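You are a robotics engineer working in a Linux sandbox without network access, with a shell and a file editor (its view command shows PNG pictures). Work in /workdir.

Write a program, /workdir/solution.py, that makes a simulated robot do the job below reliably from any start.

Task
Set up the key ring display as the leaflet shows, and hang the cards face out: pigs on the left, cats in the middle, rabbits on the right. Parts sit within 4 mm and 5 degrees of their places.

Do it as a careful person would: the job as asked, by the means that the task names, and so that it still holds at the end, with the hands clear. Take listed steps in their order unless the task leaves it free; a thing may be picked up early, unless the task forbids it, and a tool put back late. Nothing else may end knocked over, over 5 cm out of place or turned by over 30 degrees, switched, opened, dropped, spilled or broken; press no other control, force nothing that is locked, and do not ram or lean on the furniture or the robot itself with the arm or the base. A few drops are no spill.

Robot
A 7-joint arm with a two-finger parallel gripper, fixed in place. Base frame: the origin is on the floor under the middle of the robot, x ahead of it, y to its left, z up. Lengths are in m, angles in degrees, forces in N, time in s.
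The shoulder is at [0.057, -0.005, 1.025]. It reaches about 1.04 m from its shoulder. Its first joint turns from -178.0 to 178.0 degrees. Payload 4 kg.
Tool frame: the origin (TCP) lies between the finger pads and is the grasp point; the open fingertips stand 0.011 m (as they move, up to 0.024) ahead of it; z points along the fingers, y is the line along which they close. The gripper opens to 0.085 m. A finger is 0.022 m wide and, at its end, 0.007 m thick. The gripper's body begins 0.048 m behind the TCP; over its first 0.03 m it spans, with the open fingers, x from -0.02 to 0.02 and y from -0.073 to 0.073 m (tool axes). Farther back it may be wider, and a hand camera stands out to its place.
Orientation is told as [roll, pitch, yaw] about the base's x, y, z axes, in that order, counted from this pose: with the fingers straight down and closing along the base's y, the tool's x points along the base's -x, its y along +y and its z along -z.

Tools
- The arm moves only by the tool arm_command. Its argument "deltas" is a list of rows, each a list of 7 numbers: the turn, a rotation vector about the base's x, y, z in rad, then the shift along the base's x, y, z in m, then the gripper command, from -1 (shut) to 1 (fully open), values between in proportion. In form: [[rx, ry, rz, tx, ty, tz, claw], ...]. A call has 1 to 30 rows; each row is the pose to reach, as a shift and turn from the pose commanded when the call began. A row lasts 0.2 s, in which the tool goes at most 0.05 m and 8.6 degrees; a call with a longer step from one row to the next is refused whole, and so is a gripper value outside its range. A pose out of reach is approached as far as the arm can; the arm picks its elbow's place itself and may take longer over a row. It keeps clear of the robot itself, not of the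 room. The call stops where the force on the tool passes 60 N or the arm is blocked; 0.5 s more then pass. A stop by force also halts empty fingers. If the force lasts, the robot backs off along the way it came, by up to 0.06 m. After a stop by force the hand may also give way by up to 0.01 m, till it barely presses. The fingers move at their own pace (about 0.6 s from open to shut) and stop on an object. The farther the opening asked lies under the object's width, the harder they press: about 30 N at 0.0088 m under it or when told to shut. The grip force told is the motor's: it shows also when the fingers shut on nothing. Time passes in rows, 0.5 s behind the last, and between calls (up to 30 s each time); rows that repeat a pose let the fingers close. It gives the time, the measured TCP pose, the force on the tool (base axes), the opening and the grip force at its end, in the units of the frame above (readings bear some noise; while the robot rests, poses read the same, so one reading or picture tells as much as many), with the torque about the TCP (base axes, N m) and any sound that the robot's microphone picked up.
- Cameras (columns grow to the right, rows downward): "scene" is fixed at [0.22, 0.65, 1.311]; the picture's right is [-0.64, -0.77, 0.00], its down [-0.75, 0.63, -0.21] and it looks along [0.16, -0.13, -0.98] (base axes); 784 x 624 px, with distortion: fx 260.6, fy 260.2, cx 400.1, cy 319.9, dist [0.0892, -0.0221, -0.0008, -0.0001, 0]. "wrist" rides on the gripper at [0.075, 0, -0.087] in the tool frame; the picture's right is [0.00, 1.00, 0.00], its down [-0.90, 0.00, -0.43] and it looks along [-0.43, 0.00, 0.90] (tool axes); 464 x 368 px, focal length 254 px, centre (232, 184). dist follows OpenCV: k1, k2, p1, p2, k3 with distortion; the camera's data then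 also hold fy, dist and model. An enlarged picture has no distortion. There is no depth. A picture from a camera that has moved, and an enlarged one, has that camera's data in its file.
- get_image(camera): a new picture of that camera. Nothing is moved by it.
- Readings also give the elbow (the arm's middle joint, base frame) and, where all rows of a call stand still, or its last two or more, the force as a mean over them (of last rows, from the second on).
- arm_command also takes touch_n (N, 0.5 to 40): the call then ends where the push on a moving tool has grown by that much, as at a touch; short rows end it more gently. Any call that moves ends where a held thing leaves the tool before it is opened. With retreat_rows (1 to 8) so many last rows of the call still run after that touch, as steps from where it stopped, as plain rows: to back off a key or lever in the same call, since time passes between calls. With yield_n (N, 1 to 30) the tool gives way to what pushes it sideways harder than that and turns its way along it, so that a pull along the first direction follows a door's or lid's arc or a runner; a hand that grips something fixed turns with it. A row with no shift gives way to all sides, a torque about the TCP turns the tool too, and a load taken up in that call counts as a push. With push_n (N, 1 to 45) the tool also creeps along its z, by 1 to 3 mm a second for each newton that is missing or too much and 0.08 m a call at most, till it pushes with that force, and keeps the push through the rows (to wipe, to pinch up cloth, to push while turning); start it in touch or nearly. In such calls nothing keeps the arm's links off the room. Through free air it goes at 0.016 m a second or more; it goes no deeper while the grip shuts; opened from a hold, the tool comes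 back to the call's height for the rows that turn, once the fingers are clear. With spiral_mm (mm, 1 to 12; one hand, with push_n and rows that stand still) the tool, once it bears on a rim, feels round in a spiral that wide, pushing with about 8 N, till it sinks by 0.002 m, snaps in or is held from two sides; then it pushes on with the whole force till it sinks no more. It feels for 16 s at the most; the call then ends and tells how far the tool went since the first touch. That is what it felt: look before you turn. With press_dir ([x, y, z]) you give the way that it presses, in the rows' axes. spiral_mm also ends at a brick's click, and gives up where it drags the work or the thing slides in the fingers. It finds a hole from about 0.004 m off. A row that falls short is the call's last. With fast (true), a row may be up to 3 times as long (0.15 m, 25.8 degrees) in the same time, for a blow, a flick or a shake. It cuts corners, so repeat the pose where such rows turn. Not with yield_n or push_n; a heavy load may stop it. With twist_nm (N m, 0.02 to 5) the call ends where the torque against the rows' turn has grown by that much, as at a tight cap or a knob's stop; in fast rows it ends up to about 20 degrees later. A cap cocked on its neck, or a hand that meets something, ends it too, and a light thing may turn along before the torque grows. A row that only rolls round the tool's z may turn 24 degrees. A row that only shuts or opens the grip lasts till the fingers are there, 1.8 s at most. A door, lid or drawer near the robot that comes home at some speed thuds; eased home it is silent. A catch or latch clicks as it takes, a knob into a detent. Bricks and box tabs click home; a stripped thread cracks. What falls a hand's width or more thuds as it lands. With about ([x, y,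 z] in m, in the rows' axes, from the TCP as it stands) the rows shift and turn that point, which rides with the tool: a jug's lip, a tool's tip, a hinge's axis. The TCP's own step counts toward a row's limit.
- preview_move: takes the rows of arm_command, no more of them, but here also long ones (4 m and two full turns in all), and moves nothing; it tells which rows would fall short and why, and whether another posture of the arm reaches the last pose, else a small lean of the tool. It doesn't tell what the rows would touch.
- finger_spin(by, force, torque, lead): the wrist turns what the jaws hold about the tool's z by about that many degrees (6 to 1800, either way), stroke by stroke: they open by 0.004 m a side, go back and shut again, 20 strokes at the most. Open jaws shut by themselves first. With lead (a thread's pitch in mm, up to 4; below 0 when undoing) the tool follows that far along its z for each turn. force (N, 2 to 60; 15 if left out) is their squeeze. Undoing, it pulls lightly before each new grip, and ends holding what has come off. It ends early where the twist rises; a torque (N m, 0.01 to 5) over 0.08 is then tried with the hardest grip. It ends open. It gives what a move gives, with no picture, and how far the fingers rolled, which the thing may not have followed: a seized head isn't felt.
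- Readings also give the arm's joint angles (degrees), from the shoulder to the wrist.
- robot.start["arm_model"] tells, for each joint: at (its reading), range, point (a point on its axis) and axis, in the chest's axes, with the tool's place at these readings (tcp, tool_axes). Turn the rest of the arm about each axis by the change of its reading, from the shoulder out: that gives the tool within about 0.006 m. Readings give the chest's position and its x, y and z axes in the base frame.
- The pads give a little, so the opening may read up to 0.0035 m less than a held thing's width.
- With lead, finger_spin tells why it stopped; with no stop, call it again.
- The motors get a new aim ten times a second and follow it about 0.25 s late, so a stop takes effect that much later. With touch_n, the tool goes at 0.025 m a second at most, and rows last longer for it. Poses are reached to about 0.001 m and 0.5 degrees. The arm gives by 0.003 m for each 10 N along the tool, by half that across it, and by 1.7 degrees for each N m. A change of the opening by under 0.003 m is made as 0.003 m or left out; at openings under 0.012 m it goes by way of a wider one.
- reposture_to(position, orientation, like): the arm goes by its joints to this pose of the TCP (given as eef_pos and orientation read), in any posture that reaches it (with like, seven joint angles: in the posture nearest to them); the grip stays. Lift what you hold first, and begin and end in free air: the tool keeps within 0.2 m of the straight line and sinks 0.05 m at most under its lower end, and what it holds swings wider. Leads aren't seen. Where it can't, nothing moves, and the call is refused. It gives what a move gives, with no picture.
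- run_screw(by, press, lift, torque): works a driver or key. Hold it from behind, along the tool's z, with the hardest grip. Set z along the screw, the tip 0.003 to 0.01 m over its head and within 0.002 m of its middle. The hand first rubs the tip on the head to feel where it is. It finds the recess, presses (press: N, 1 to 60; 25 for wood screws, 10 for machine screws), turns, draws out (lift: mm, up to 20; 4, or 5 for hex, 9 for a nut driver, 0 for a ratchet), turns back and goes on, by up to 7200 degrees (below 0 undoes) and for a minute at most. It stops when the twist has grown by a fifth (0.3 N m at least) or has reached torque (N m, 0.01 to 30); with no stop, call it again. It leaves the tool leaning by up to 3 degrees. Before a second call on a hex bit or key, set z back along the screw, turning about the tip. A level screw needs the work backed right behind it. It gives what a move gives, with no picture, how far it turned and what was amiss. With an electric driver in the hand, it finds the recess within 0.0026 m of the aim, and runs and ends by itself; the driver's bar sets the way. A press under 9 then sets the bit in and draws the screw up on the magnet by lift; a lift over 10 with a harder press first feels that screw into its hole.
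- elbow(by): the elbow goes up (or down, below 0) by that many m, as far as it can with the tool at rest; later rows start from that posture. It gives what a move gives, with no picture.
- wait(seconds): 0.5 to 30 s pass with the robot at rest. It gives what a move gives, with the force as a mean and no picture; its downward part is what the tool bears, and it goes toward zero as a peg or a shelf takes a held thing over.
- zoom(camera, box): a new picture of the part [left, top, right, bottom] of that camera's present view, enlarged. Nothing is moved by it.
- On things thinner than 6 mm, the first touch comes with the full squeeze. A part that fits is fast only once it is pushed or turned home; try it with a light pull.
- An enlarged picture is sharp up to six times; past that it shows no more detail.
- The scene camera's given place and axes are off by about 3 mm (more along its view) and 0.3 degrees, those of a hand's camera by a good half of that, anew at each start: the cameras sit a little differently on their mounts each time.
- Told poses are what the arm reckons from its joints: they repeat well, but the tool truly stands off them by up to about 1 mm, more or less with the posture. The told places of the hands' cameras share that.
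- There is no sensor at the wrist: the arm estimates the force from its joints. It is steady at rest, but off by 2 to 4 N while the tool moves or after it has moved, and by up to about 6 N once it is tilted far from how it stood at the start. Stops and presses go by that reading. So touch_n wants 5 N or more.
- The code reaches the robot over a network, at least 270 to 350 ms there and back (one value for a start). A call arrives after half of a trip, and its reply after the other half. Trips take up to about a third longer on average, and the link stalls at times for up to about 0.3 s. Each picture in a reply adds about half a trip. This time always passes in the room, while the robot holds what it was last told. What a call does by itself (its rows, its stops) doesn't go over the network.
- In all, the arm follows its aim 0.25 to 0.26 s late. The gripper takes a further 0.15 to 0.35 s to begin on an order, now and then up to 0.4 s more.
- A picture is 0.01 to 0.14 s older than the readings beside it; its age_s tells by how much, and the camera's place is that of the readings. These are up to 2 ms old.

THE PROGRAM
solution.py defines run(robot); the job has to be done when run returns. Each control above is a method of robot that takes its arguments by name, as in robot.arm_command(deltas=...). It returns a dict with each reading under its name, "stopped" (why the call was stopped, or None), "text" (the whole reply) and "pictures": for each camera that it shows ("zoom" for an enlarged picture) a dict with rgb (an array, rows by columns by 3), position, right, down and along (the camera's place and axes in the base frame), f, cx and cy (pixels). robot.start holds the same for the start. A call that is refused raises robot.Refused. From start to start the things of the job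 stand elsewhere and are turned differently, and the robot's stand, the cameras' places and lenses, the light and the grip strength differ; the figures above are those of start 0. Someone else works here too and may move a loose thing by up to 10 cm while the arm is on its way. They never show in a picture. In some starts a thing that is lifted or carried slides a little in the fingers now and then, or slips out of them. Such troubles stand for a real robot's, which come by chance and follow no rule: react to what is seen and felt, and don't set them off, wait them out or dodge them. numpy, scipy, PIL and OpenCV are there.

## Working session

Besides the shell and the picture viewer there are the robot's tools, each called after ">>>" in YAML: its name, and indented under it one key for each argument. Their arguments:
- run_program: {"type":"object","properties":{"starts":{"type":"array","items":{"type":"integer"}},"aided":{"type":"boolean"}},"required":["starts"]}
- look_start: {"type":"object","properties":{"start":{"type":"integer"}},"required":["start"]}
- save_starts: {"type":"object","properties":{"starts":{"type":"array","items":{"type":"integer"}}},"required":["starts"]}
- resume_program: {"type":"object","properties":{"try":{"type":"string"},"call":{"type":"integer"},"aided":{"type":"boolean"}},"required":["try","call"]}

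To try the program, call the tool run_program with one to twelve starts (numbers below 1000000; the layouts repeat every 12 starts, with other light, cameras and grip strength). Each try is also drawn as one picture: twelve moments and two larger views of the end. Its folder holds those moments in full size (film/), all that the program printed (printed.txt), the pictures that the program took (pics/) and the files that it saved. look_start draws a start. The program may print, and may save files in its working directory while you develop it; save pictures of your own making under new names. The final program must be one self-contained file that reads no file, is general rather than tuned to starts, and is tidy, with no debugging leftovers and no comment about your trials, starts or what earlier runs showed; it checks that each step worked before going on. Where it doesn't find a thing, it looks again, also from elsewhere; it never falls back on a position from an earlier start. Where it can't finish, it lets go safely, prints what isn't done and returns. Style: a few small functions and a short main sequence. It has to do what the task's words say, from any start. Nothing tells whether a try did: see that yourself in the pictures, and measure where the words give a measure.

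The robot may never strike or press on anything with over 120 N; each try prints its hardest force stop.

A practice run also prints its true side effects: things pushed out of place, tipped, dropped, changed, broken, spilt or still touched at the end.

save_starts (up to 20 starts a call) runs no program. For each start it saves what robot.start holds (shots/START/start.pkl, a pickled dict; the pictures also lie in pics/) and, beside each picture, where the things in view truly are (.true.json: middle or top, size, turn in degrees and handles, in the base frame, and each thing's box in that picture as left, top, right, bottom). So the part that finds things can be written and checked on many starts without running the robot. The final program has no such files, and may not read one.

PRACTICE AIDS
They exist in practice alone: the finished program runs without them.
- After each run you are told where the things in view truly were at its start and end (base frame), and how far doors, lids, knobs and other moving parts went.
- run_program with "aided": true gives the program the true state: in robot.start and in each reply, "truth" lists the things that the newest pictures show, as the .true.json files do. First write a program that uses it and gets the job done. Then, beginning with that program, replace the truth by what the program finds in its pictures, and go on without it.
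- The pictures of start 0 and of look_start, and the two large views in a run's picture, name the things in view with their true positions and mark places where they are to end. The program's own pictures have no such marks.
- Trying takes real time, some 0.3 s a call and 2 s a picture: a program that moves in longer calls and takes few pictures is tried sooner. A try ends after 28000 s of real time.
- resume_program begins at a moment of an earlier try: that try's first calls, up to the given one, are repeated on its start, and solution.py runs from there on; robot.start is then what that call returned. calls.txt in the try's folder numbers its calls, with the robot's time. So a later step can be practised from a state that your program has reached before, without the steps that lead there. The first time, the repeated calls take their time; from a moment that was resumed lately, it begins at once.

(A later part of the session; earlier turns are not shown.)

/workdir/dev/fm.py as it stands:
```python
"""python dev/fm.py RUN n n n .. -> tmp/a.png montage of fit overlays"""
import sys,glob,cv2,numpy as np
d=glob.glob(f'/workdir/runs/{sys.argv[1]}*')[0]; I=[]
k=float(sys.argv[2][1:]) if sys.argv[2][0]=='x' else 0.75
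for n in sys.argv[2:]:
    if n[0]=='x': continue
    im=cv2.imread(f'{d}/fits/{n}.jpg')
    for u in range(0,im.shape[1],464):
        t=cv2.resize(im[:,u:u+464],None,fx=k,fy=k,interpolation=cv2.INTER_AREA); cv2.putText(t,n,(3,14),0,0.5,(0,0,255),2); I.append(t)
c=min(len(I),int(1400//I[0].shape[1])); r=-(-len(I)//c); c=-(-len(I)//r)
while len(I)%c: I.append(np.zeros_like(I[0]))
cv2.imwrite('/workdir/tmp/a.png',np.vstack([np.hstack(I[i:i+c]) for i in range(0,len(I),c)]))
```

>>> run_program:
  starts: [0,2,4,5,7,11]
  aided: true

```text
start 0: the program ran to its end; ended at 3585 s after 1969 calls; force stops 0; side effects: show rabbit1 is still touched; picture: runs/053_start0/film.png
truly, at the start (base frame, m): display plinth middle [0.401, 0.472, 0.764], turned -133.0 degrees; grooved post middle [0.021, 0.632, 0.764], turned -1.0 degrees; grooved post middle [0.066, 0.679, 0.764], turned -1.0 degrees; peg panel middle [0.193, 0.821, 0.797], turned -43.0 degrees; dark wooden peg middle [0.428, 0.336, 0.78], turned -43.0 degrees; pig key ring card middle [0.608, 0.504, 0.754], turned -9.0 degrees; dark wooden peg middle [0.468, 0.299, 0.78], turned -43.0 degrees; cat key ring card middle [0.704, 0.333, 0.761], turned -110.0 degrees; dark wooden peg middle [0.508, 0.261, 0.78], turned -43.0 degrees; rabbit key ring card middle [0.545, 0.451, 0.792], turned -43.0 degrees; peg panel middle [0.155, 0.781, 0.797], turned -43.0 degrees; dark wooden peg middle [0.391, 0.297, 0.78], turned -43.0 degrees; pig key ring card middle [0.619, 0.279, 0.774], turned -31.0 degrees; dark wooden peg middle [0.431, 0.259, 0.78], turned -43.0 degrees; cat key ring card middle [0.497, 0.4, 0.792], turned -43.0 degrees; dark wooden peg middle [0.471, 0.222, 0.78], turned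 -43.0 degrees
truly, at the end (base frame, m): display plinth middle [0.311, 0.518, 0.764], turned -44.0 degrees; grooved post middle [0.24, 0.605, 0.866], turned -44.0 degrees; grooved post middle [0.399, 0.45, 0.866], turned 136.0 degrees; peg panel middle [0.318, 0.53, 0.905], turned -44.0 degrees; dark wooden peg middle [0.269, 0.497, 0.783], turned 76.0 degrees; pig key ring card middle [0.25, 0.551, 0.898], turned -59.0 degrees; dark wooden peg middle [0.253, 0.441, 0.753], turned -147.0 degrees; cat key ring card middle [0.197, 0.435, 0.756], turned -37.0 degrees; rabbit key ring card middle [0.313, 0.444, 0.778], turned -43.0 degrees; peg panel middle [0.32, 0.528, 0.821], turned -44.0 degrees; dark wooden peg middle [0.327, 0.485, 0.783], turned -163.0 degrees; dark wooden peg middle [0.302, 0.51, 0.848], turned -135.0 degrees; cat key ring card middle [0.298, 0.508, 0.819], turned -58.0 degrees; dark wooden peg middle [0.255, 0.554, 0.928], turned -138.0 degrees; rabbit key ring card middle [0.065, 0.584, 0.782], turned -133.0 degrees; green header sign middle [0.318, 0.529, 0.973], turned -44.0 degrees
Trouble: a thing slipped out of the fingers
Trouble: the pink card can't be reached
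Trouble: the pink card can't be reached
Trouble: the pink card could not be taken
Trouble: a peg is not in its hole
Trouble: the arm found no way
halt troubles
calls 1958 real 2860 cpu 369 troubles 6

start 2: the program ran to its end; ended at 2226 s after 1209 calls; force stops 1, the hardest at 66 N; side effects: show pig1 on the floor; picture: runs/053_start2/film.png
truly, at the start (base frame, m): display plinth middle [0.329, 0.518, 0.764], turned -45.0 degrees; grooved post middle [-0.006, 0.593, 0.764], turned 37.0 degrees; grooved post middle [0.04, 0.639, 0.764], turned 37.0 degrees; peg panel middle [0.171, 0.777, 0.797], turned -45.0 degrees; dark wooden peg middle [0.392, 0.286, 0.78], turned -45.0 degrees; pig key ring card middle [0.569, 0.34, 0.792], turned -45.0 degrees; dark wooden peg middle [0.431, 0.247, 0.78], turned -45.0 degrees; cat key ring card middle [0.702, 0.295, 0.756], turned -131.0 degrees; dark wooden peg middle [0.47, 0.208, 0.78], turned -45.0 degrees; rabbit key ring card middle [0.512, 0.397, 0.792], turned -45.0 degrees; peg panel middle [0.132, 0.738, 0.797], turned -45.0 degrees; dark wooden peg middle [0.354, 0.248, 0.78], turned -45.0 degrees; pig key ring card middle [0.594, 0.196, 0.786], turned 118.0 degrees; dark wooden peg middle [0.393, 0.209, 0.78], turned -45.0 degrees; cat key ring card middle [0.463, 0.347, 0.792], turned -45.0 degrees; dark wooden peg middle [0.432, 0.17, 0.78], turned -45.0 degrees
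truly, at the end (base frame, m): display plinth middle [0.329, 0.518, 0.764], turned -45.0 degrees; grooved post middle [0.26, 0.604, 0.866], turned -45.0 degrees; grooved post middle [0.416, 0.449, 0.866], turned 135.0 degrees; peg panel middle [0.337, 0.528, 0.905], turned -45.0 degrees; dark wooden peg middle [0.279, 0.557, 0.934], turned -31.0 degrees; pig key ring card middle [0.273, 0.55, 0.821], turned -58.0 degrees; dark wooden peg middle [0.366, 0.469, 0.934], turned -46.0 degrees; cat key ring card middle [0.702, 0.296, 0.756], turned -131.0 degrees; dark wooden peg middle [0.323, 0.513, 0.934], turned -33.0 degrees; rabbit key ring card middle [0.36, 0.461, 0.821], turned -54.0 degrees; peg panel middle [0.339, 0.527, 0.821], turned -45.0 degrees; dark wooden peg middle [0.323, 0.511, 0.849], turned 45.0 degrees; pig key ring card middle [0.426, -0.173, 0.007], turned -128.0 degrees; dark wooden peg middle [0.28, 0.555, 0.85], turned -45.0 degrees; cat key ring card middle [0.315, 0.503, 0.821], turned -53.0 degrees; dark wooden peg middle [0.367, 0.467, 0.849], turned 128.0 degrees
Trouble: a thing slipped out of the fingers
Trouble: a peg is not to be seen
Trouble: the arm met something on its way
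Trouble: a thing slipped out of the fingers
Trouble: a pink card is not to be seen
Trouble: a pink card is not to be seen
halt troubles
calls 1209 real 1736 cpu 375 troubles 6

start 4: the program ran to its end; ended at 1989 s after 904 calls; force stops 0; side effects: show knob0 is still touched; picture: runs/053_start4/film.png
truly, at the start (base frame, m): display plinth middle [0.263, 0.42, 0.764], turned -156.0 degrees; grooved post middle [0.004, 0.569, 0.764], turned -117.0 degrees; grooved post middle [0.05, 0.615, 0.764], turned -117.0 degrees; peg panel middle [0.18, 0.753, 0.797], turned -44.0 degrees; dark wooden peg middle [0.403, 0.264, 0.78], turned -44.0 degrees; pig key ring card middle [0.58, 0.319, 0.792], turned -44.0 degrees; dark wooden peg middle [0.443, 0.225, 0.78], turned -44.0 degrees; cat key ring card middle [0.681, 0.322, 0.755], turned -45.0 degrees; dark wooden peg middle [0.481, 0.186, 0.78], turned -45.0 degrees; rabbit key ring card middle [0.564, 0.376, 0.761], turned -35.0 degrees; peg panel middle [0.142, 0.714, 0.797], turned -44.0 degrees; dark wooden peg middle [0.366, 0.225, 0.78], turned -44.0 degrees; pig key ring card middle [0.664, 0.205, 0.756], turned 136.0 degrees; dark wooden peg middle [0.405, 0.186, 0.78], turned -44.0 degrees; cat key ring card middle [0.474, 0.325, 0.792], turned -44.0 degrees; dark wooden peg middle [0.444, 0.148, 0.78], turned -44.0 degrees
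truly, at the end (base frame, m): display plinth middle [0.335, 0.493, 0.764], turned -45.0 degrees; grooved post middle [0.267, 0.58, 0.866], turned -45.0 degrees; grooved post middle [0.424, 0.421, 0.866], turned 135.0 degrees; peg panel middle [0.345, 0.501, 0.905], turned -45.0 degrees; dark wooden peg middle [0.403, 0.264, 0.78], turned -44.0 degrees; pig key ring card middle [0.58, 0.319, 0.792], turned -44.0 degrees; dark wooden peg middle [0.443, 0.225, 0.78], turned -44.0 degrees; cat key ring card middle [0.681, 0.322, 0.755], turned -45.0 degrees; dark wooden peg middle [0.481, 0.187, 0.78], turned -45.0 degrees; rabbit key ring card middle [0.564, 0.377, 0.761], turned -35.0 degrees; peg panel middle [0.344, 0.502, 0.821], turned -45.0 degrees; dark wooden peg middle [0.366, 0.225, 0.78], turned -44.0 degrees; pig key ring card middle [0.664, 0.205, 0.756], turned 136.0 degrees; dark wooden peg middle [0.405, 0.187, 0.78], turned -44.0 degrees; cat key ring card middle [0.474, 0.325, 0.792], turned -44.0 degrees; dark wooden peg middle [0.444, 0.148, 0.78], turned -44.0 degrees
Trouble: the finial did not go in
Trouble: the finial does not sit right
Trouble: the arm fell short of a pose
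Trouble: there is no place for the finial as it is held
Trouble: there is no place for the finial as it is held
Trouble: there is no place for the finial as it is held
halt troubles
calls 882 real 1796 cpu 475 troubles 6

start 5: the program ran to its end; ended at 1127 s after 565 calls; force stops 0; side effects: show panel0 is still touched; picture: runs/053_start5/film.png
truly, at the start (base frame, m): display plinth middle [0.286, 0.607, 0.764], turned -52.0 degrees; grooved post middle [-0.094, 0.618, 0.764], turned 43.0 degrees; grooved post middle [-0.048, 0.665, 0.764], turned 43.0 degrees; peg panel middle [0.081, 0.804, 0.797], turned -44.0 degrees; dark wooden peg middle [0.308, 0.316, 0.78], turned -44.0 degrees; pig key ring card middle [0.528, 0.421, 0.756], turned 28.0 degrees; dark wooden peg middle [0.348, 0.278, 0.78], turned -44.0 degrees; cat key ring card middle [0.549, 0.351, 0.761], turned -44.0 degrees; dark wooden peg middle [0.387, 0.24, 0.78], turned -44.0 degrees; rabbit key ring card middle [0.427, 0.428, 0.792], turned -44.0 degrees; peg panel middle [0.043, 0.765, 0.797], turned -44.0 degrees; dark wooden peg middle [0.27, 0.277, 0.78], turned -44.0 degrees; pig key ring card middle [0.596, 0.229, 0.744], turned 73.0 degrees; dark wooden peg middle [0.31, 0.239, 0.78], turned -44.0 degrees; cat key ring card middle [0.378, 0.378, 0.792], turned -44.0 degrees; dark wooden peg middle [0.35, 0.201, 0.78], turned -44.0 degrees
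truly, at the end (base frame, m): display plinth middle [0.264, 0.567, 0.764], turned -45.0 degrees; grooved post middle [0.195, 0.654, 0.866], turned -45.0 degrees; grooved post middle [0.35, 0.498, 0.866], turned 135.0 degrees; peg panel middle [0.32, 0.529, 1.061], turned -45.0 degrees; dark wooden peg middle [0.308, 0.316, 0.78], turned -44.0 degrees; pig key ring card middle [0.528, 0.421, 0.756], turned 28.0 degrees; dark wooden peg middle [0.348, 0.278, 0.78], turned -44.0 degrees; cat key ring card middle [0.549, 0.351, 0.761], turned -44.0 degrees; dark wooden peg middle [0.387, 0.24, 0.78], turned -44.0 degrees; peg panel middle [0.273, 0.576, 0.821], turned -45.0 degrees; dark wooden peg middle [0.271, 0.277, 0.78], turned -44.0 degrees; dark wooden peg middle [0.31, 0.239, 0.78], turned -44.0 degrees; cat key ring card middle [0.378, 0.378, 0.792], turned -44.0 degrees; dark wooden peg middle [0.35, 0.201, 0.78], turned -44.0 degrees; green header sign middle [0.004, 0.725, 0.781], turned -44.0 degrees; white clay finial middle [0.455, 0.494, 0.757], turned 72.0 degrees
Trouble: the post does not sit right
Trouble: the arm met something on its way
Trouble: the arm found no way
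Trouble: the post is hidden
Trouble: the post is not where it was thought to be
Trouble: the post is not where it was thought to be
halt troubles
calls 565 real 980 cpu 214 troubles 6

start 7: the program ran to its end; ended at 270 s after 125 calls; force stops 0; side effects: none; picture: runs/053_start7/film.png
truly, at the start (base frame, m): display plinth middle [0.218, 0.622, 0.764], turned 50.0 degrees; grooved post middle [-0.046, 0.648, 0.764], turned 49.0 degrees; grooved post middle [0.0, 0.694, 0.764], turned 49.0 degrees; peg panel middle [0.132, 0.832, 0.797], turned -45.0 degrees; dark wooden peg middle [0.35, 0.34, 0.78], turned -45.0 degrees; pig key ring card middle [0.565, 0.523, 0.744], turned 129.0 degrees; dark wooden peg middle [0.389, 0.301, 0.78], turned -45.0 degrees; cat key ring card middle [0.66, 0.358, 0.756], turned 21.0 degrees; dark wooden peg middle [0.428, 0.262, 0.78], turned -45.0 degrees; rabbit key ring card middle [0.471, 0.45, 0.792], turned -45.0 degrees; peg panel middle [0.093, 0.793, 0.797], turned -45.0 degrees; dark wooden peg middle [0.312, 0.302, 0.78], turned -45.0 degrees; pig key ring card middle [0.478, 0.261, 0.76], turned -66.0 degrees; dark wooden peg middle [0.351, 0.263, 0.78], turned -45.0 degrees; cat key ring card middle [0.338, 0.417, 0.756], turned 93.0 degrees; dark wooden peg middle [0.39, 0.224, 0.78], turned -45.0 degrees
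truly, at the end (base frame, m): display plinth middle [0.218, 0.622, 0.764], turned 50.0 degrees; grooved post middle [-0.046, 0.648, 0.764], turned 48.0 degrees; grooved post middle [0.0, 0.694, 0.764], turned 48.0 degrees; peg panel middle [0.132, 0.832, 0.797], turned -45.0 degrees; dark wooden peg middle [0.35, 0.34, 0.78], turned -45.0 degrees; pig key ring card middle [0.565, 0.523, 0.744], turned 129.0 degrees; dark wooden peg middle [0.389, 0.301, 0.78], turned -45.0 degrees; cat key ring card middle [0.66, 0.358, 0.756], turned 21.0 degrees; dark wooden peg middle [0.428, 0.262, 0.78], turned -45.0 degrees; rabbit key ring card middle [0.471, 0.45, 0.792], turned -45.0 degrees; peg panel middle [0.093, 0.793, 0.797], turned -45.0 degrees; dark wooden peg middle [0.312, 0.302, 0.78], turned -45.0 degrees; pig key ring card middle [0.478, 0.261, 0.76], turned -66.0 degrees; dark wooden peg middle [0.351, 0.263, 0.78], turned -45.0 degrees; cat key ring card middle [0.338, 0.417, 0.756], turned 93.0 degrees; dark wooden peg middle [0.39, 0.224, 0.78], turned -45.0 degrees
Trouble: the plinth's way can't be cleared
Trouble: the plinth's way can't be cleared
Trouble: the plinth's way can't be cleared
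Trouble: the plinth's way can't be cleared
Trouble: the plinth's way can't be cleared
Trouble: the plinth's way can't be cleared
halt troubles
calls 125 real 248 cpu 90 troubles 6

start 11: the program ran to its end; ended at 2575 s after 1392 calls; force stops 0; side effects: none; picture: runs/053_start11/film.png
truly, at the start (base frame, m): display plinth middle [0.28, 0.413, 0.764], turned 83.0 degrees; grooved post middle [-0.04, 0.547, 0.764], turned -25.0 degrees; grooved post middle [0.004, 0.594, 0.764], turned -25.0 degrees; peg panel middle [0.131, 0.736, 0.797], turned -43.0 degrees; dark wooden peg middle [0.366, 0.252, 0.78], turned -43.0 degrees; pig key ring card middle [0.542, 0.312, 0.792], turned -43.0 degrees; dark wooden peg middle [0.407, 0.214, 0.78], turned -43.0 degrees; cat key ring card middle [0.632, 0.312, 0.756], turned 37.0 degrees; dark wooden peg middle [0.447, 0.177, 0.78], turned -43.0 degrees; rabbit key ring card middle [0.547, 0.409, 0.755], turned -157.0 degrees; peg panel middle [0.093, 0.696, 0.797], turned -43.0 degrees; dark wooden peg middle [0.33, 0.212, 0.78], turned -43.0 degrees; pig key ring card middle [0.649, 0.197, 0.754], turned 146.0 degrees; dark wooden peg middle [0.37, 0.175, 0.78], turned -43.0 degrees; cat key ring card middle [0.436, 0.315, 0.792], turned -43.0 degrees; dark wooden peg middle [0.41, 0.137, 0.78], turned -43.0 degrees
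truly, at the end (base frame, m): display plinth middle [0.321, 0.503, 0.764], turned -43.0 degrees; grooved post middle [0.41, 0.438, 0.866], turned 137.0 degrees; grooved post middle [0.247, 0.587, 0.866], turned -42.0 degrees; peg panel middle [0.327, 0.513, 0.905], turned -43.0 degrees; dark wooden peg middle [0.313, 0.499, 0.934], turned -32.0 degrees; pig key ring card middle [0.262, 0.532, 0.82], turned -46.0 degrees; dark wooden peg middle [0.268, 0.54, 0.934], turned -30.0 degrees; cat key ring card middle [0.632, 0.312, 0.756], turned 37.0 degrees; dark wooden peg middle [0.359, 0.456, 0.934], turned -27.0 degrees; rabbit key ring card middle [0.059, 0.483, 0.756], turned 137.0 degrees; peg panel middle [0.329, 0.513, 0.821], turned -42.0 degrees; dark wooden peg middle [0.267, 0.538, 0.849], turned 133.0 degrees; pig key ring card middle [0.649, 0.196, 0.754], turned 144.0 degrees; dark wooden peg middle [0.314, 0.496, 0.849], turned 48.0 degrees; cat key ring card middle [0.308, 0.49, 0.821], turned -50.0 degrees; dark wooden peg middle [0.248, 0.385, 0.753], turned -71.0 degrees
Trouble: the finial did not go in
Trouble: the finial did not go in
Trouble: the finial did not go in
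Trouble: a peg is not in its hole
Trouble: the arm found no way
Trouble: the finial can't be reached
halt troubles
calls 1379 real 2148 cpu 327 troubles 6
```

```bash
cd /workdir; grep -v "fit#" runs/053_start7/log.txt | head -12 | cut -c1-200; echo; grep -n "TROUBLE" runs/053_start{4,5,11,2,0}/log.txt | cut -c10-220; awk '/carry_out step6/{p=1} p' runs/053_start4/log.txt | head -60 | cut -c1-170
```

```text
0 2s look_over
19 46s missing [] undone [1, 2, 3, 4, 5, 6, 7, 8, 9, 10, 11, 12, 13, 14, 15, 16, 17, 18, 19]
19 46s set_plinth 
19 46s park yellow card[144 -17 2] x[-0.7 0.7 0] z[-0.7 -0.7 0] 
19 46s park finial[90 -44 23] x[-0.3 -1 0] z[0 0 1] 
19 47s pick finial[90 -44 23] x[-0.3 -1 0] z[0 0 1] grip21@[0 0 -6] z[0 0 -1] x[-1 0 0] 
27 59s grasp -> True w20.0 g19
29 61s put slot finial[373 -116 33] x[1 0 0] z[0 0 1] 
40 76s insert 0.0 -> True left -0.4 
43 80s park yellow card[144 -17 2] x[-0.7 0.7 0] z[-0.7 -0.7 0] 
43 80s TROUBLE Trouble("the plinth's way can't be cleared") ['set_plinth']
43 80s look_over

start4/log.txt:222:383 599s TROUBLE Trouble('the finial did not go in') ['carry_out', 'bring', 'put']
start4/log.txt:288:469 743s TROUBLE Trouble('the finial does not sit right') ['carry_out', 'bring', 'put', 'check_seat']
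start4/log.txt:325:589 1004s TROUBLE Trouble('the arm fell short of a pose') ['carry_out', 'bring', 'put', 'insert', 'go']
start4/log.txt:347:684 1278s TROUBLE Trouble('there is no place for the finial as it is held') ['carry_out', 'bring', 'plan_put']
start4/log.txt:371:788 1539s TROUBLE Trouble('there is no place for the finial as it is held') ['carry_out', 'bring', 'plan_put']
start4/log.txt:388:882 1796s TROUBLE Trouble('there is no place for the finial as it is held') ['carry_out', 'bring', 'plan_put']
start5/log.txt:26:59 88s TROUBLE Trouble('the post does not sit right') ['carry_out', 'bring', 'put', 'check_seat']
start5/log.txt:42:101 178s TROUBLE Trouble('the arm met something on its way') ['carry_out', 'bring', 'put', 'check_seat', 'inspect', 'visit', '<genexpr>', 'reach', '<genexpr>', 'reposture', 'reposture']
start5/log.txt:87:189 303s TROUBLE Trouble('the arm found no way') ['carry_out', 'bring', 'pick', 'travel']
start5/log.txt:142:307 491s TROUBLE Trouble('the post is hidden') ['carry_out', 'bring', 'put', 'check_mouths', 'refit', 'in_sight']
start5/log.txt:210:438 701s TROUBLE Trouble('the post is not where it was thought to be') ['carry_out', 'bring', 'put', 'check_mouths', 'refit', 'track']
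start5/log.txt:282:565 980s TROUBLE Trouble('the post is not where it was thought to be') ['carry_out', 'bring', 'put', 'check_mouths', 'refit', 'track']
start11/log.txt:172:303 439s TROUBLE Trouble('the finial did not go in') ['carry_out', 'bring', 'put']
start11/log.txt:228:409 619s TROUBLE Trouble('the finial did not go in') ['carry_out', 'bring', 'put']
start11/log.txt:275:511 774s TROUBLE Trouble('the finial did not go in') ['carry_out', 'bring', 'put']
start11/log.txt:628:1145 1633s TROUBLE Trouble('a peg is not in its hole') ['firm_pegs', 'looseness', 'gauge']
start11/log.txt:663:1231 1740s TROUBLE Trouble('the arm found no way') ['carry_out', 'bring', 'put', 'travel']
start11/log.txt:712:1379 2148s TROUBLE Trouble("the finial can't be reached") ['carry_out', 'free']
start2/log.txt:322:570 723s TROUBLE Trouble('a thing slipped out of the fingers') ['carry_out', 'bring', 'put', 'travel', 'reach', '<genexpr>', 'reposture', 'note']
start2/log.txt:368:717 1030s TROUBLE Trouble('a peg is not to be seen') ['carry_out']
start2/log.txt:488:975 1408s TROUBLE Trouble('the arm met something on its way') ['carry_out', 'bring', 'put', 'travel', 'reach', '<genexpr>', 'reposture']
start2/log.txt:492:978 1413s TROUBLE Trouble('a thing slipped out of the fingers') ['lo', 'look_over', 'survey', '<genexpr>', 'reach', '<genexpr>', 'reposture', 'reposture', 'note']
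start2/log.txt:516:1088 1559s TROUBLE Trouble('a pink card is not to be seen') ['carry_out']
start2/log.txt:540:1209 1736s TROUBLE Trouble('a pink card is not to be seen') ['carry_out']
start0/log.txt:208:384 515s TROUBLE Trouble('a thing slipped out of the fingers') ['carry_out', 'bring', 'pick', 'line', 'follow', 'rows', 'note']
start0/log.txt:715:1417 1840s TROUBLE Trouble("the pink card can't be reached") ['carry_out', 'free']
start0/log.txt:738:1483 1998s TROUBLE Trouble("the pink card can't be reached") ['carry_out', 'free']
start0/log.txt:765:1554 2125s TROUBLE Trouble('the pink card could not be taken') ['carry_out', 'bring', 'pick']
start0/log.txt:899:1821 2600s TROUBLE Trouble('a peg is not in its hole') ['firm_pegs', 'reseat', 'gauge']
start0/log.txt:966:1958 2860s TROUBLE Trouble('the arm found no way') ['carry_out', 'bring', 'put', 'travel']
308 512s carry_out step6 finial
308 512s pick finial[456 14 15] x[0.5 -0.9 0] z[0 0 1] grip21@[-2 0 -6] z[-0.3 0 -1] x[-1 0 0.3] 
312 516s fit#106 finial [0.98 0.96] [0 0 0.7] [0.6 -0.7 -0.1] 
314 518s fit#107 finial [0.9 0.95] [0 0 0.3] [0.1 -0.1 -0.3] 
317 520s grasp -> True w20.4 g10
319 522s fit#108 finial [0.71 0.69] [0.7 0.1 0.7] [0.3 -0.3 0.1] 
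319 522s fit#109 finial [0.62 0.82] [5.1 1.2 1.9] [-8.3 0.3 13] 
319 523s fit#110 finial [0.64 0.83] [1.6 5.7 0.2] [1.8 0.4 12.5] 
319 523s put step6 finial[-116 67 239] x[1 0 0] z[0 0 1] 
322 527s fit#111 finial [0.77 0.64] [-2.9 0 -0.9] [0 -0.2 -0.5] 
322 527s fit#112 finial [0.67 0.69] [0.7 1.8 0.3] [-7.5 -0.1 7.3] 
322 528s fit#113 finial [0.58 0.98] [-1.2 11.5 -0.3] [-21.6 0 39.2] 
323 529s fit#114 plinth [0.81 0.68] [0 -0.1 0] [1.5 -0.6 0.8] ERR [0.4 0.5 -2.1]
328 533s fit#115 post [0.72 0.4] [0 -0.2 -0.3] [0.1 0.2 1] ERR [1.4 -0.1 -1]
328 533s fit#116 post [0.7 0.46] [1.2 1.8 0] [-1.6 3.1 1.5] ERR [-0.8 -1.2 -0.8]
328 534s fit#117 post [0.65 0.59] [-3.7 2.8 3.8] [-11.5 -6 0.7] ERR [-4.9 -9.6 -0.5]
330 535s fit#118 finial [0.77 0.69] [-6.1 0.2 -3.3] [0.8 0.3 -0.7] 
330 535s fit#119 finial [0.85 0.71] [-1.9 5.7 -1.3] [-0.5 -0.1 -0.1] 
332 539s arm_command 13 F [0.4 1.6 -0.3] w20.0 STOP in row 6: the force on the tool chan 
332 539s insert 0.0 -> False left 12.1 
334 542s fit#120 plinth [0.83 0.88] [0 -0.1 -0.1] [0 0 0.3] ERR [0.3 0.3 -1.8]
338 546s fit#121 post [0.77 0.15] [0.1 -0.1 0] [0.3 0.5 0.7] ERR [1 -0.1 -1.3]
338 546s fit#122 post [0.78 0.15] [-0.2 -0.4 0.3] [0.3 0.2 1.5] ERR [0.9 0 -1.1]
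338 546s fit#123 post [0.77 0.15] [-0.1 2.6 1.6] [-4.2 0.6 -0.2] ERR [0.9 0 -0.9]
340 548s fit#124 finial [0.8 0.71] [-3 0 -1] [0.3 0.2 -0.1] 
342 551s arm_command 13 F [-1.1 0.8 0.7] w20.0 STOP in row 6: the force on the tool chan 
342 551s insert 1.3 -> False left 12.5 
344 553s fit#125 plinth [0.83 0.72] [0 -0.2 0.1] [0.8 0.1 0.4] ERR [0.6 0.4 -1.6]
348 556s fit#126 post [0.82 0.11] [0.1 -0.1 0.3] [0.4 0.3 0.7] ERR [1.3 -0.3 -1]
350 558s fit#127 finial [0.78 0.76] [-2.9 -0.1 0.8] [-0.5 -0.1 -0.8] 
350 559s fit#128 finial [0.72 0.84] [-2.9 0.6 -0.7] [-3.4 -0.4 6.2] 
350 559s fit#129 finial [0.64 0.94] [6.3 26.3 -3] [-7 -0.2 7.4] 
352 562s arm_command 13 F [0.8 1.5 0.5] w20.0 STOP in row 5: the force on the tool chan 
352 562s insert -1.3 -> False left 12.4 
354 565s fit#130 plinth [0.83 0.84] [0 -0.2 0] [0.7 0.2 -0.1] ERR [0.5 0.4 -1.8]
358 568s fit#131 post [0.77 0.23] [0 -0.1 0.3] [0.2 0.4 1.2] ERR [1.1 -0.4 -0.8]
358 568s fit#132 post [0.76 0.39] [2.5 0.3 -0.6] [1.8 6.6 1.3] ERR [-2.3 5.1 -0.6]
358 569s fit#133 post [0.7 0.44] [3.4 3.8 1.8] [-3.3 4.3 -0.5] ERR [-6.9 0.2 -0.5]
360 570s fit#134 finial [0.77 0.8] [-0.9 0 0.7] [0.3 -0.4 0.3] 
360 571s fit#135 finial [0.71 0.82] [-1.7 -2.8 0.3] [-5 -0.5 5.1] 
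360 571s fit#136 finial [0.7 0.82] [-1.6 -9.7 -0.1] [-0.7 -0.4 -0.1] 
362 574s arm_command 13 F [0.2 1.1 1.5] w20.0 STOP in row 6: the force on the tool chan 
362 574s insert 0.3 -> False left 12.3 
364 577s fit#137 plinth [0.82 0.76] [0.1 -0.1 -0.1] [0.5 0.3 0.3] ERR [0.4 0.4 -1.7]
368 580s fit#138 post [0.8 0.21] [0 -0.1 0.5] [0.1 0.3 0.4] ERR [1.2 -0.3 -1.3]
370 582s fit#139 finial [0.76 0.82] [-1.1 0 0.4] [-0.8 -0.2 -0.2] 
370 582s fit#140 finial [0.71 0.91] [-2.1 -1.5 0.6] [-2.3 -0.1 4] 
370 582s fit#141 finial [0.74 0.85] [-7 23.2 -0.5] [1.7 -0.3 6.9] 
372 585s arm_command 13 F [0.4 1.3 0.4] w20.0 STOP in row 6: the force on the tool chan 
372 585s insert 2.6 -> False left 12.8 
374 588s fit#142 plinth [0.78 0.86] [0.1 -0.1 0.1] [0.7 0.6 -0.1] ERR [0.3 0.7 -1.9]
378 592s fit#143 post [0.73 0.35] [0 -0.2 0.4] [0.1 0.3 0.2] ERR [1.1 0 -1.6]
378 592s fit#144 post [0.72 0.35] [-0.9 -0.1 0.3] [-1 1.6 0] ERR [1.1 0 -1.6]
378 592s fit#145 post [0.69 0.45] [3.1 3.3 -0.4] [1.2 8.4 1.3] ERR [-7.7 2.5 -1.4]
380 594s fit#146 finial [0.77 0.78] [-1.4 -0.1 0.7] [0.4 0.4 0] 
380 594s fit#147 finial [0.71 0.91] [-2.7 -1.6 0.2] [-0.3 0.3 6.5] 
380 594s fit#148 finial [0.71 0.91] [-1.5 1.7 0] [4.4 0.5 11.2] 
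382 598s arm_command 13 F [1.2 1.6 1.3] w20.0 STOP in row 5: the force on the tool chan 
382 598s insert -2.6 -> False left 12.7 
383 599s TROUBLE Trouble('the finial did not go in') ['carry_out', 'bring', 'put']
```

```bash
cd /workdir; awk '$1>=329 && $1<=343' runs/053_start4/moves.txt | cut -c1-260; python dev/fm.py 053_start4 x0.6 108 111 115 119 121 124
```

```text
329 arm 2 dt1.8 [  0.9   0.  -30.2] [ 268.8  579.3 1023.1] [ -2.1  15.  -45. ] q [ 61  42  -4  50 -12  85  72] F [1.5 0.5 2.1] w20.4 
331 arm 2 dt2.0 [ 1.1  0.8 -6.7] [ 269.2  580.5 1017. ] [ -8.9  14.6 -48.5] q [ 60  48  -4  40 -14  95  69] F [-0.1  0.   1.6] w20.4 
332 arm 13 dt2.1 [  0.7  -0.4 -15.3] [ 269.5  580.1 1016.4] [ -9.1  14.1 -49.1] q [ 61  49  -4  40 -14  95  68] F [ 0.4  1.6 -0.3] w20.0 stopped in row 6: the force on the tool changed by as much as was asked; the commanded pose now lies on the row's line, as 
333 arm 8 dt2.6 [ 0.4 -0.  36. ] [ 270.3  580.1 1052. ] [ -9.4  14.8 -48.6] q [ 60  50  -4  31 -14 102  67] F [ 0.1  1.  -0.6] w20.0 
336 arm 3 dt2.7 [ 13.  -28.    8.4] [ 283.4  551.6 1060.4] [ -2.9  22.5 -41.8] q [ 53  40  -8  51 -17  88  80] F [ 0.1 -0.4 -0.6] w20.0 
338 arm 3 dt2.0 [-13.1  28.5  -8.4] [ 270.2  580.6 1052.4] [ -9.2  14.5 -48.5] q [ 60  50  -5  31 -14 102  66] F [ 0.6  1.1 -0.7] w20.0 
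339 arm 2 dt1.7 [  0.6  -1.3 -31.2] [ 270.9  578.9 1021.7] [ -9.2  14.6 -48.9] q [ 60  49  -5  39 -13  96  68] F [1.7 0.6 0.5] w20.0 
341 arm 1 dt1.7 [ 0.6  0.7 -5.8] [ 271.1  580.2 1016.5] [-12.3  14.3 -49.7] q [ 60  52  -5  33 -14 101  67] F [0.9 1.2 1.7] w20.0 
342 arm 13 dt2.0 [  0.4  -0.6 -15.3] [ 271.2  579.5 1016.2] [-12.4  14.2 -49.7] q [ 60  52  -5  33 -14 101  67] F [-1.1  0.8  0.7] w20.0 stopped in row 6: the force on the tool changed by as much as was asked; the commanded pose now lies on the row's line, as 
343 arm 8 dt2.5 [-0.7  0.9 35.7] [ 271.6  579.6 1051.3] [-12.3  14.2 -50.2] q [ 60  54  -5  24 -14 108  64] F [ 1.4  0.8 -0.9] w20.0 
```

View /workdir/tmp/a.png

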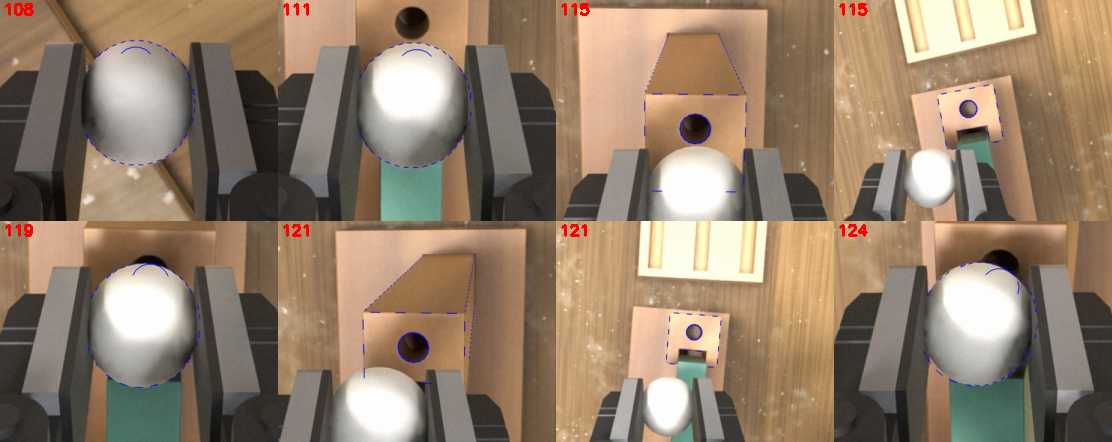

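```bash
cd /workdir; sed -n '3,48p' runs/053_start5/log.txt | cut -c1-150; python dev/fm.py 053_start5 x0.5 9 11 12 13 14 15
```

```text
20 36s missing [] undone [1, 2, 3, 4, 5, 6, 7, 8, 9, 10, 11, 12, 13, 14, 15, 16, 17, 18, 19]
20 36s set_plinth 
20 36s drag 
23 44s fit#2 plinth [0.92 0.9] [0.1 -0.4 0.3] [-1.7 2.2 -1.9] ERR [-1.4 -0.7 -2.2]
26 47s grasp -> True w29.6 g24
27 50s arm_command 8 F [2.6 3.7 1.1] w29.6 
29 53s inspect plinth[-3 87 13] x[1 0 0] z[0 0 1] 
31 55s fit#3 plinth [0.98 0.97] [0 -0.1 -0.1] [-0.6 -1.3 0.1] ERR [-1.1 -1.1 -1.8]
31 55s carry_out step1 post
31 55s pick post[-290 -126 15] x[0 0 1] z[-1 0 0] grip30@[-8 0 -47] z[-1 0 -0.3] x[-0.3 0 1] 
34 59s fit#4 post [0.88 0.96] [0.1 0.2 0] [-2.2 0 -0.5] ERR [0.5 -0.9 -0.6]
36 60s fit#5 post [0.87 0.87] [0.3 0.3 0] [0.3 -0.3 -0.3] ERR [1 -0.8 -0.8]
39 64s grasp -> True w29.9 g26
41 66s fit#6 post [0.81 0.65] [0 -0.2 0.1] [-0.3 0 0.8] ERR [0.6 -1.2 -1.2]
41 67s put step1 post[-113 99 115] x[1 0 0] z[0 0 1] 
44 72s fit#7 post [0.85 0.43] [0 0 0] [-0.4 0 -0.2] ERR [-0.8 -0.4 -2.6]
45 72s fit#8 plinth [0.97 1] [0.4 0.4 0.4] [1.6 -0.3 0.5] ERR [0.3 -0.2 -1.3]
49 76s fit#9 plinth [0.96 0.76] [-0.1 0 -0.1] [-1.2 0.8 0] ERR [-0.1 -0.5 -0.3]
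51 78s fit#10 post [0.86 0.55] [0.1 -0.2 0] [0.2 -0.1 -0.5] ERR [-1 -1.3 -2]
54 82s arm_command 4 F [-1 1.1 4.4] w29.9 
55 84s insert 0.0 -> True left -2.5 
58 87s fit#11 plinth [0.8 0.44] [0.2 -0.8 -1.4] [2.7 2.9 -0.4] ERR [-0.2 3.4 -0.6]
59 88s fit#12 post [0.89 0.56] [-0.3 0 1] [-3.3 -4 -0.7] ERR [-1.3 -0.9 -2]
59 88s TROUBLE Trouble('the post does not sit right') ['carry_out', 'bring', 'put', 'check_seat']
59 88s look_over
78 142s missing [] undone [2, 3, 4, 5, 6, 7, 8, 9, 10, 11, 12, 13, 14, 15, 16, 17, 18, 19]
78 142s carry_out step2 post
78 143s pick post[-290 -60 14] x[0 0 1] z[-1 0 0] grip30@[-8 0 0] z[-1 0 0] x[0 0 1] 
81 150s fit#13 post [0.93 0.82] [0.1 0.1 0] [-3.5 -0.4 -0.2] ERR [-0.1 -1.7 -0.8]
83 151s fit#14 post [0.91 0.82] [0.1 0 0] [0 0 -0.1] ERR [-0.1 -1.7 -1]
86 155s grasp -> True w29.9 g22
88 157s fit#15 post [0.76 1] [0 -0.4 -0.1] [0 -0.1 0.9] ERR [-1 -1 -0.4]
88 157s fit#16 post [0.8 0.94] [0 -0.7 -0.1] [0 -0.1 1.2] ERR [1.3 -1 -0.4]
88 157s put rest post[-100 -104 111] x[1 0 0] z[0 0 1] 
94 168s fit#17 post [0.83 0.8] [0.1 0.3 0] [0 0.4 -0.9] ERR [-1 -1.6 -1.7]
96 171s arm_command 6 F [0.4 1.4 5.4] w29.9 
96 171s insert 0.0 -> True left -2.5 
98 173s inspect post[-100 -104 111] x[1 0 0] z[0 0 1] 
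101 178s reposture_to 0 F [-19.8 -23 17] w44.1 STOP was blocked (hand on something outsi 
101 178s TROUBLE Trouble('the arm met something on its way') ['carry_out', 'bring', 'put', 'check_seat', 'inspect', 'visit', '<genexpr>', 'reach', '<g
101 178s look_over
121 196s fit#18 plinth [0.85 0.39] [0 -0.1 0.3] [-1 2.6 0.1] ERR [-0.8 0.1 -0.4]
122 196s fit#19 post [0.83 0.06] [0 -0.2 0.6] [1.5 0.1 -0.4] ERR [-1 1 -0.8]
122 210s missing [] undone [2, 3, 4, 5, 6, 7, 8, 9, 10, 11, 12, 13, 14, 15, 16, 17, 18, 19]
122 210s carry_out step2 post
122 210s pick post[-100 -104 111] x[1 0 0] z[0 0 1] grip30@[0 0 87] z[0 0 -1] x[-1 0 0] 
```

View /workdir/tmp/a.png

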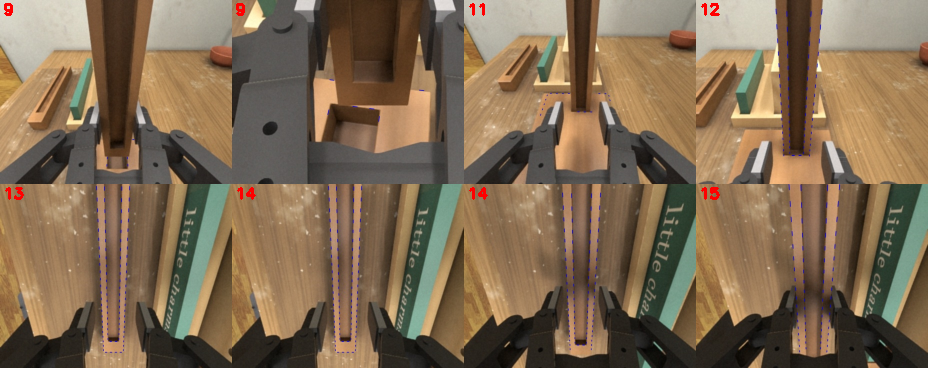

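```bash
cd /workdir; awk '$1>=89 && $1<=104' runs/053_start5/moves.txt | cut -c1-200; cat tmp/cl.py; ls runs/053_start5/state | sort -n | head -14 | tr '\n' ' '; python tmp/cl.py 053_start5 101 98 101
```

```text
89 rep 0 dt3.3  [ 10.7 771.8 995.2] [ 26.5   8.9 -42.7] q [ 95  54 -18  38  33  68  26] F [ 1.4 -0.8 -1.1] w29.9 
90 rep 0 dt3.9  [262.3 876.1 958.1] [ 53.2  23.6 -32. ] q [ 74  58 -10  56  43  12  24] F [-1.1  0.9 -0.2] w29.9 
91 rep 0 dt3.1  [ 348.7  869.1 1219.7] [93.3 36.  -3.1] q [ 67  49   5  58  46 -30   7] F [-0.2  0.8  0.6] w29.9 
92 rep 0 dt3.1  [-151.1  657.  1093.9] [100.5  58.1  62.5] q [ 65  51 -33 100  69 -58  12] F [0.  2.2 2.5] w29.9 
93 rep 0 dt2.5  [ 70.7 488.8 900.2] [-175.9   89.7  139.7] q [ 47  64  -4 120  87 -88   4] F [-0.8  0.1  0.3] w29.9 
95 arm 8 dt3.1 [ -0.6   0.9 -35.9] [ 70.2 490.  864.3] [-110.4   89.7 -154.8] q [ 47  69  -4 117  87 -87   6] F [-0.5  1.1  3.5] w29.9 
96 arm 6 dt2.0 [-0.1 -0.3 -7. ] [ 70.5 490.  857.8] [174.9  89.7 130.5] q [ 46  70  -4 116  87 -87   7] F [0.4 1.4 5.4] w29.9 
97 arm 4 dt2.0 [0. 0. 0.] [ 70.5 490.  857.8] [175.5  89.7 131.1] q [ 46  70  -4 116  87 -87   7] F [0.2 1.7 5. ] w37.1 
98 arm 9 dt2.7 [ 50.  -49.   -0.4] [120.6 440.7 857.4] [178.2  89.8 133.9] q [ 40  70   2 116  97 -92   7] F [-0.3 -0.7  3.4] w37.1 
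99 rep 0 dt4.2  [341.5 697.2 997.1] [77.3 28.3 11.7] q [ 39  54 -16  83  84 -52  19] F [-1.1  0.   2.3] w37.1 
100 rep 0 dt2.9  [ 491.9  711.  1489.3] [105.7   5.6 -15.8] q [ 38  37 -32  49  71 -13  30] F [-2.6  1.   1.7] w37.1 
101 rep 0 dt2.9  [ 517.6  721.  1429.2] [ 93.6  36.7 -25. ] q [ 42  38 -33  47  40   7  33] F [-19.8 -23.   17. ] w44.1 the arm was blocked (hand on something outside); the commanded pose is now the m
102 rep 0 dt3.7  [ 622.3  337.4 1224.6] [ 44.5  28.1 -81.7] q [ 17  15 -17  78   4  37  54] F [0.1 0.1 1.1] w37.1 
103 rep 0 dt2.9  [ 403.4  115.4 1126.9] [   0.1   33.9 -122.1] q [ -6  -8   1 108 -33  67  75] F [ 0.5  0.2 -0.1] w37.1 
"""python tmp/cl.py RUN STATE first last: clearance along logged moves"""
exec(open('/workdir/dev/lib.py').read())
import re
run,st,a,b=sys.argv[1],*map(int,sys.argv[2:5]); h=state(run,st); arm=h.arm; prev=None
for l in open(glob.glob(f'/workdir/runs/{run}*/moves.txt')[0]):
    n=int(l.split()[0]); q=np.array(re.search(r' q \[([^\]]*)\]',l)[1].split(),float); arm.width=float(re.search(r' w([\d.]+)',l)[1])*MM
    if a<=n<=b and prev is not None:
        J=between(prev,q,2); hand=links(J)[2][:,None]@arm.boxes(); ab=arm_boxes(J); out=[]
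        for t in h.bench.things:
            if t is arm.held: continue
            c=[clearance(x,t.boxes,0.06).min() for x in (hand,ab)]
            if min(c)<0.04: out.append('%s %.0f/%.0f'%(t.kind.shape.name,c[0]/MM,c[1]/MM))
        print(n,l.split()[1],l.split()[3],np.abs(q-prev).max(),out)
    prev=q
20.pkl 31.pkl 41.pkl 59.pkl 78.pkl 88.pkl 101.pkl 122.pkl 133.pkl 151.pkl 162.pkl 188.pkl 189.pkl 221.pkl 98 arm dt2.7 10.0 ['post -6/60', 'peg 6/19', 'peg 5/24', 'peg 7/19', 'peg 7/26', 'peg 8/22', 'peg 6/24', 'finial 19/60']
99 rep dt4.2 40.0 ['post 34/60', 'post 25/60', 'peg 6/20', 'peg 5/25', 'peg 7/19', 'peg 7/39', 'peg 8/39', 'peg 6/24', 'yellow card 21/41', 'blue card 27/41', 'finial 20/60']
100 rep dt2.9 39.0 []
101 rep dt2.9 31.0 []
```

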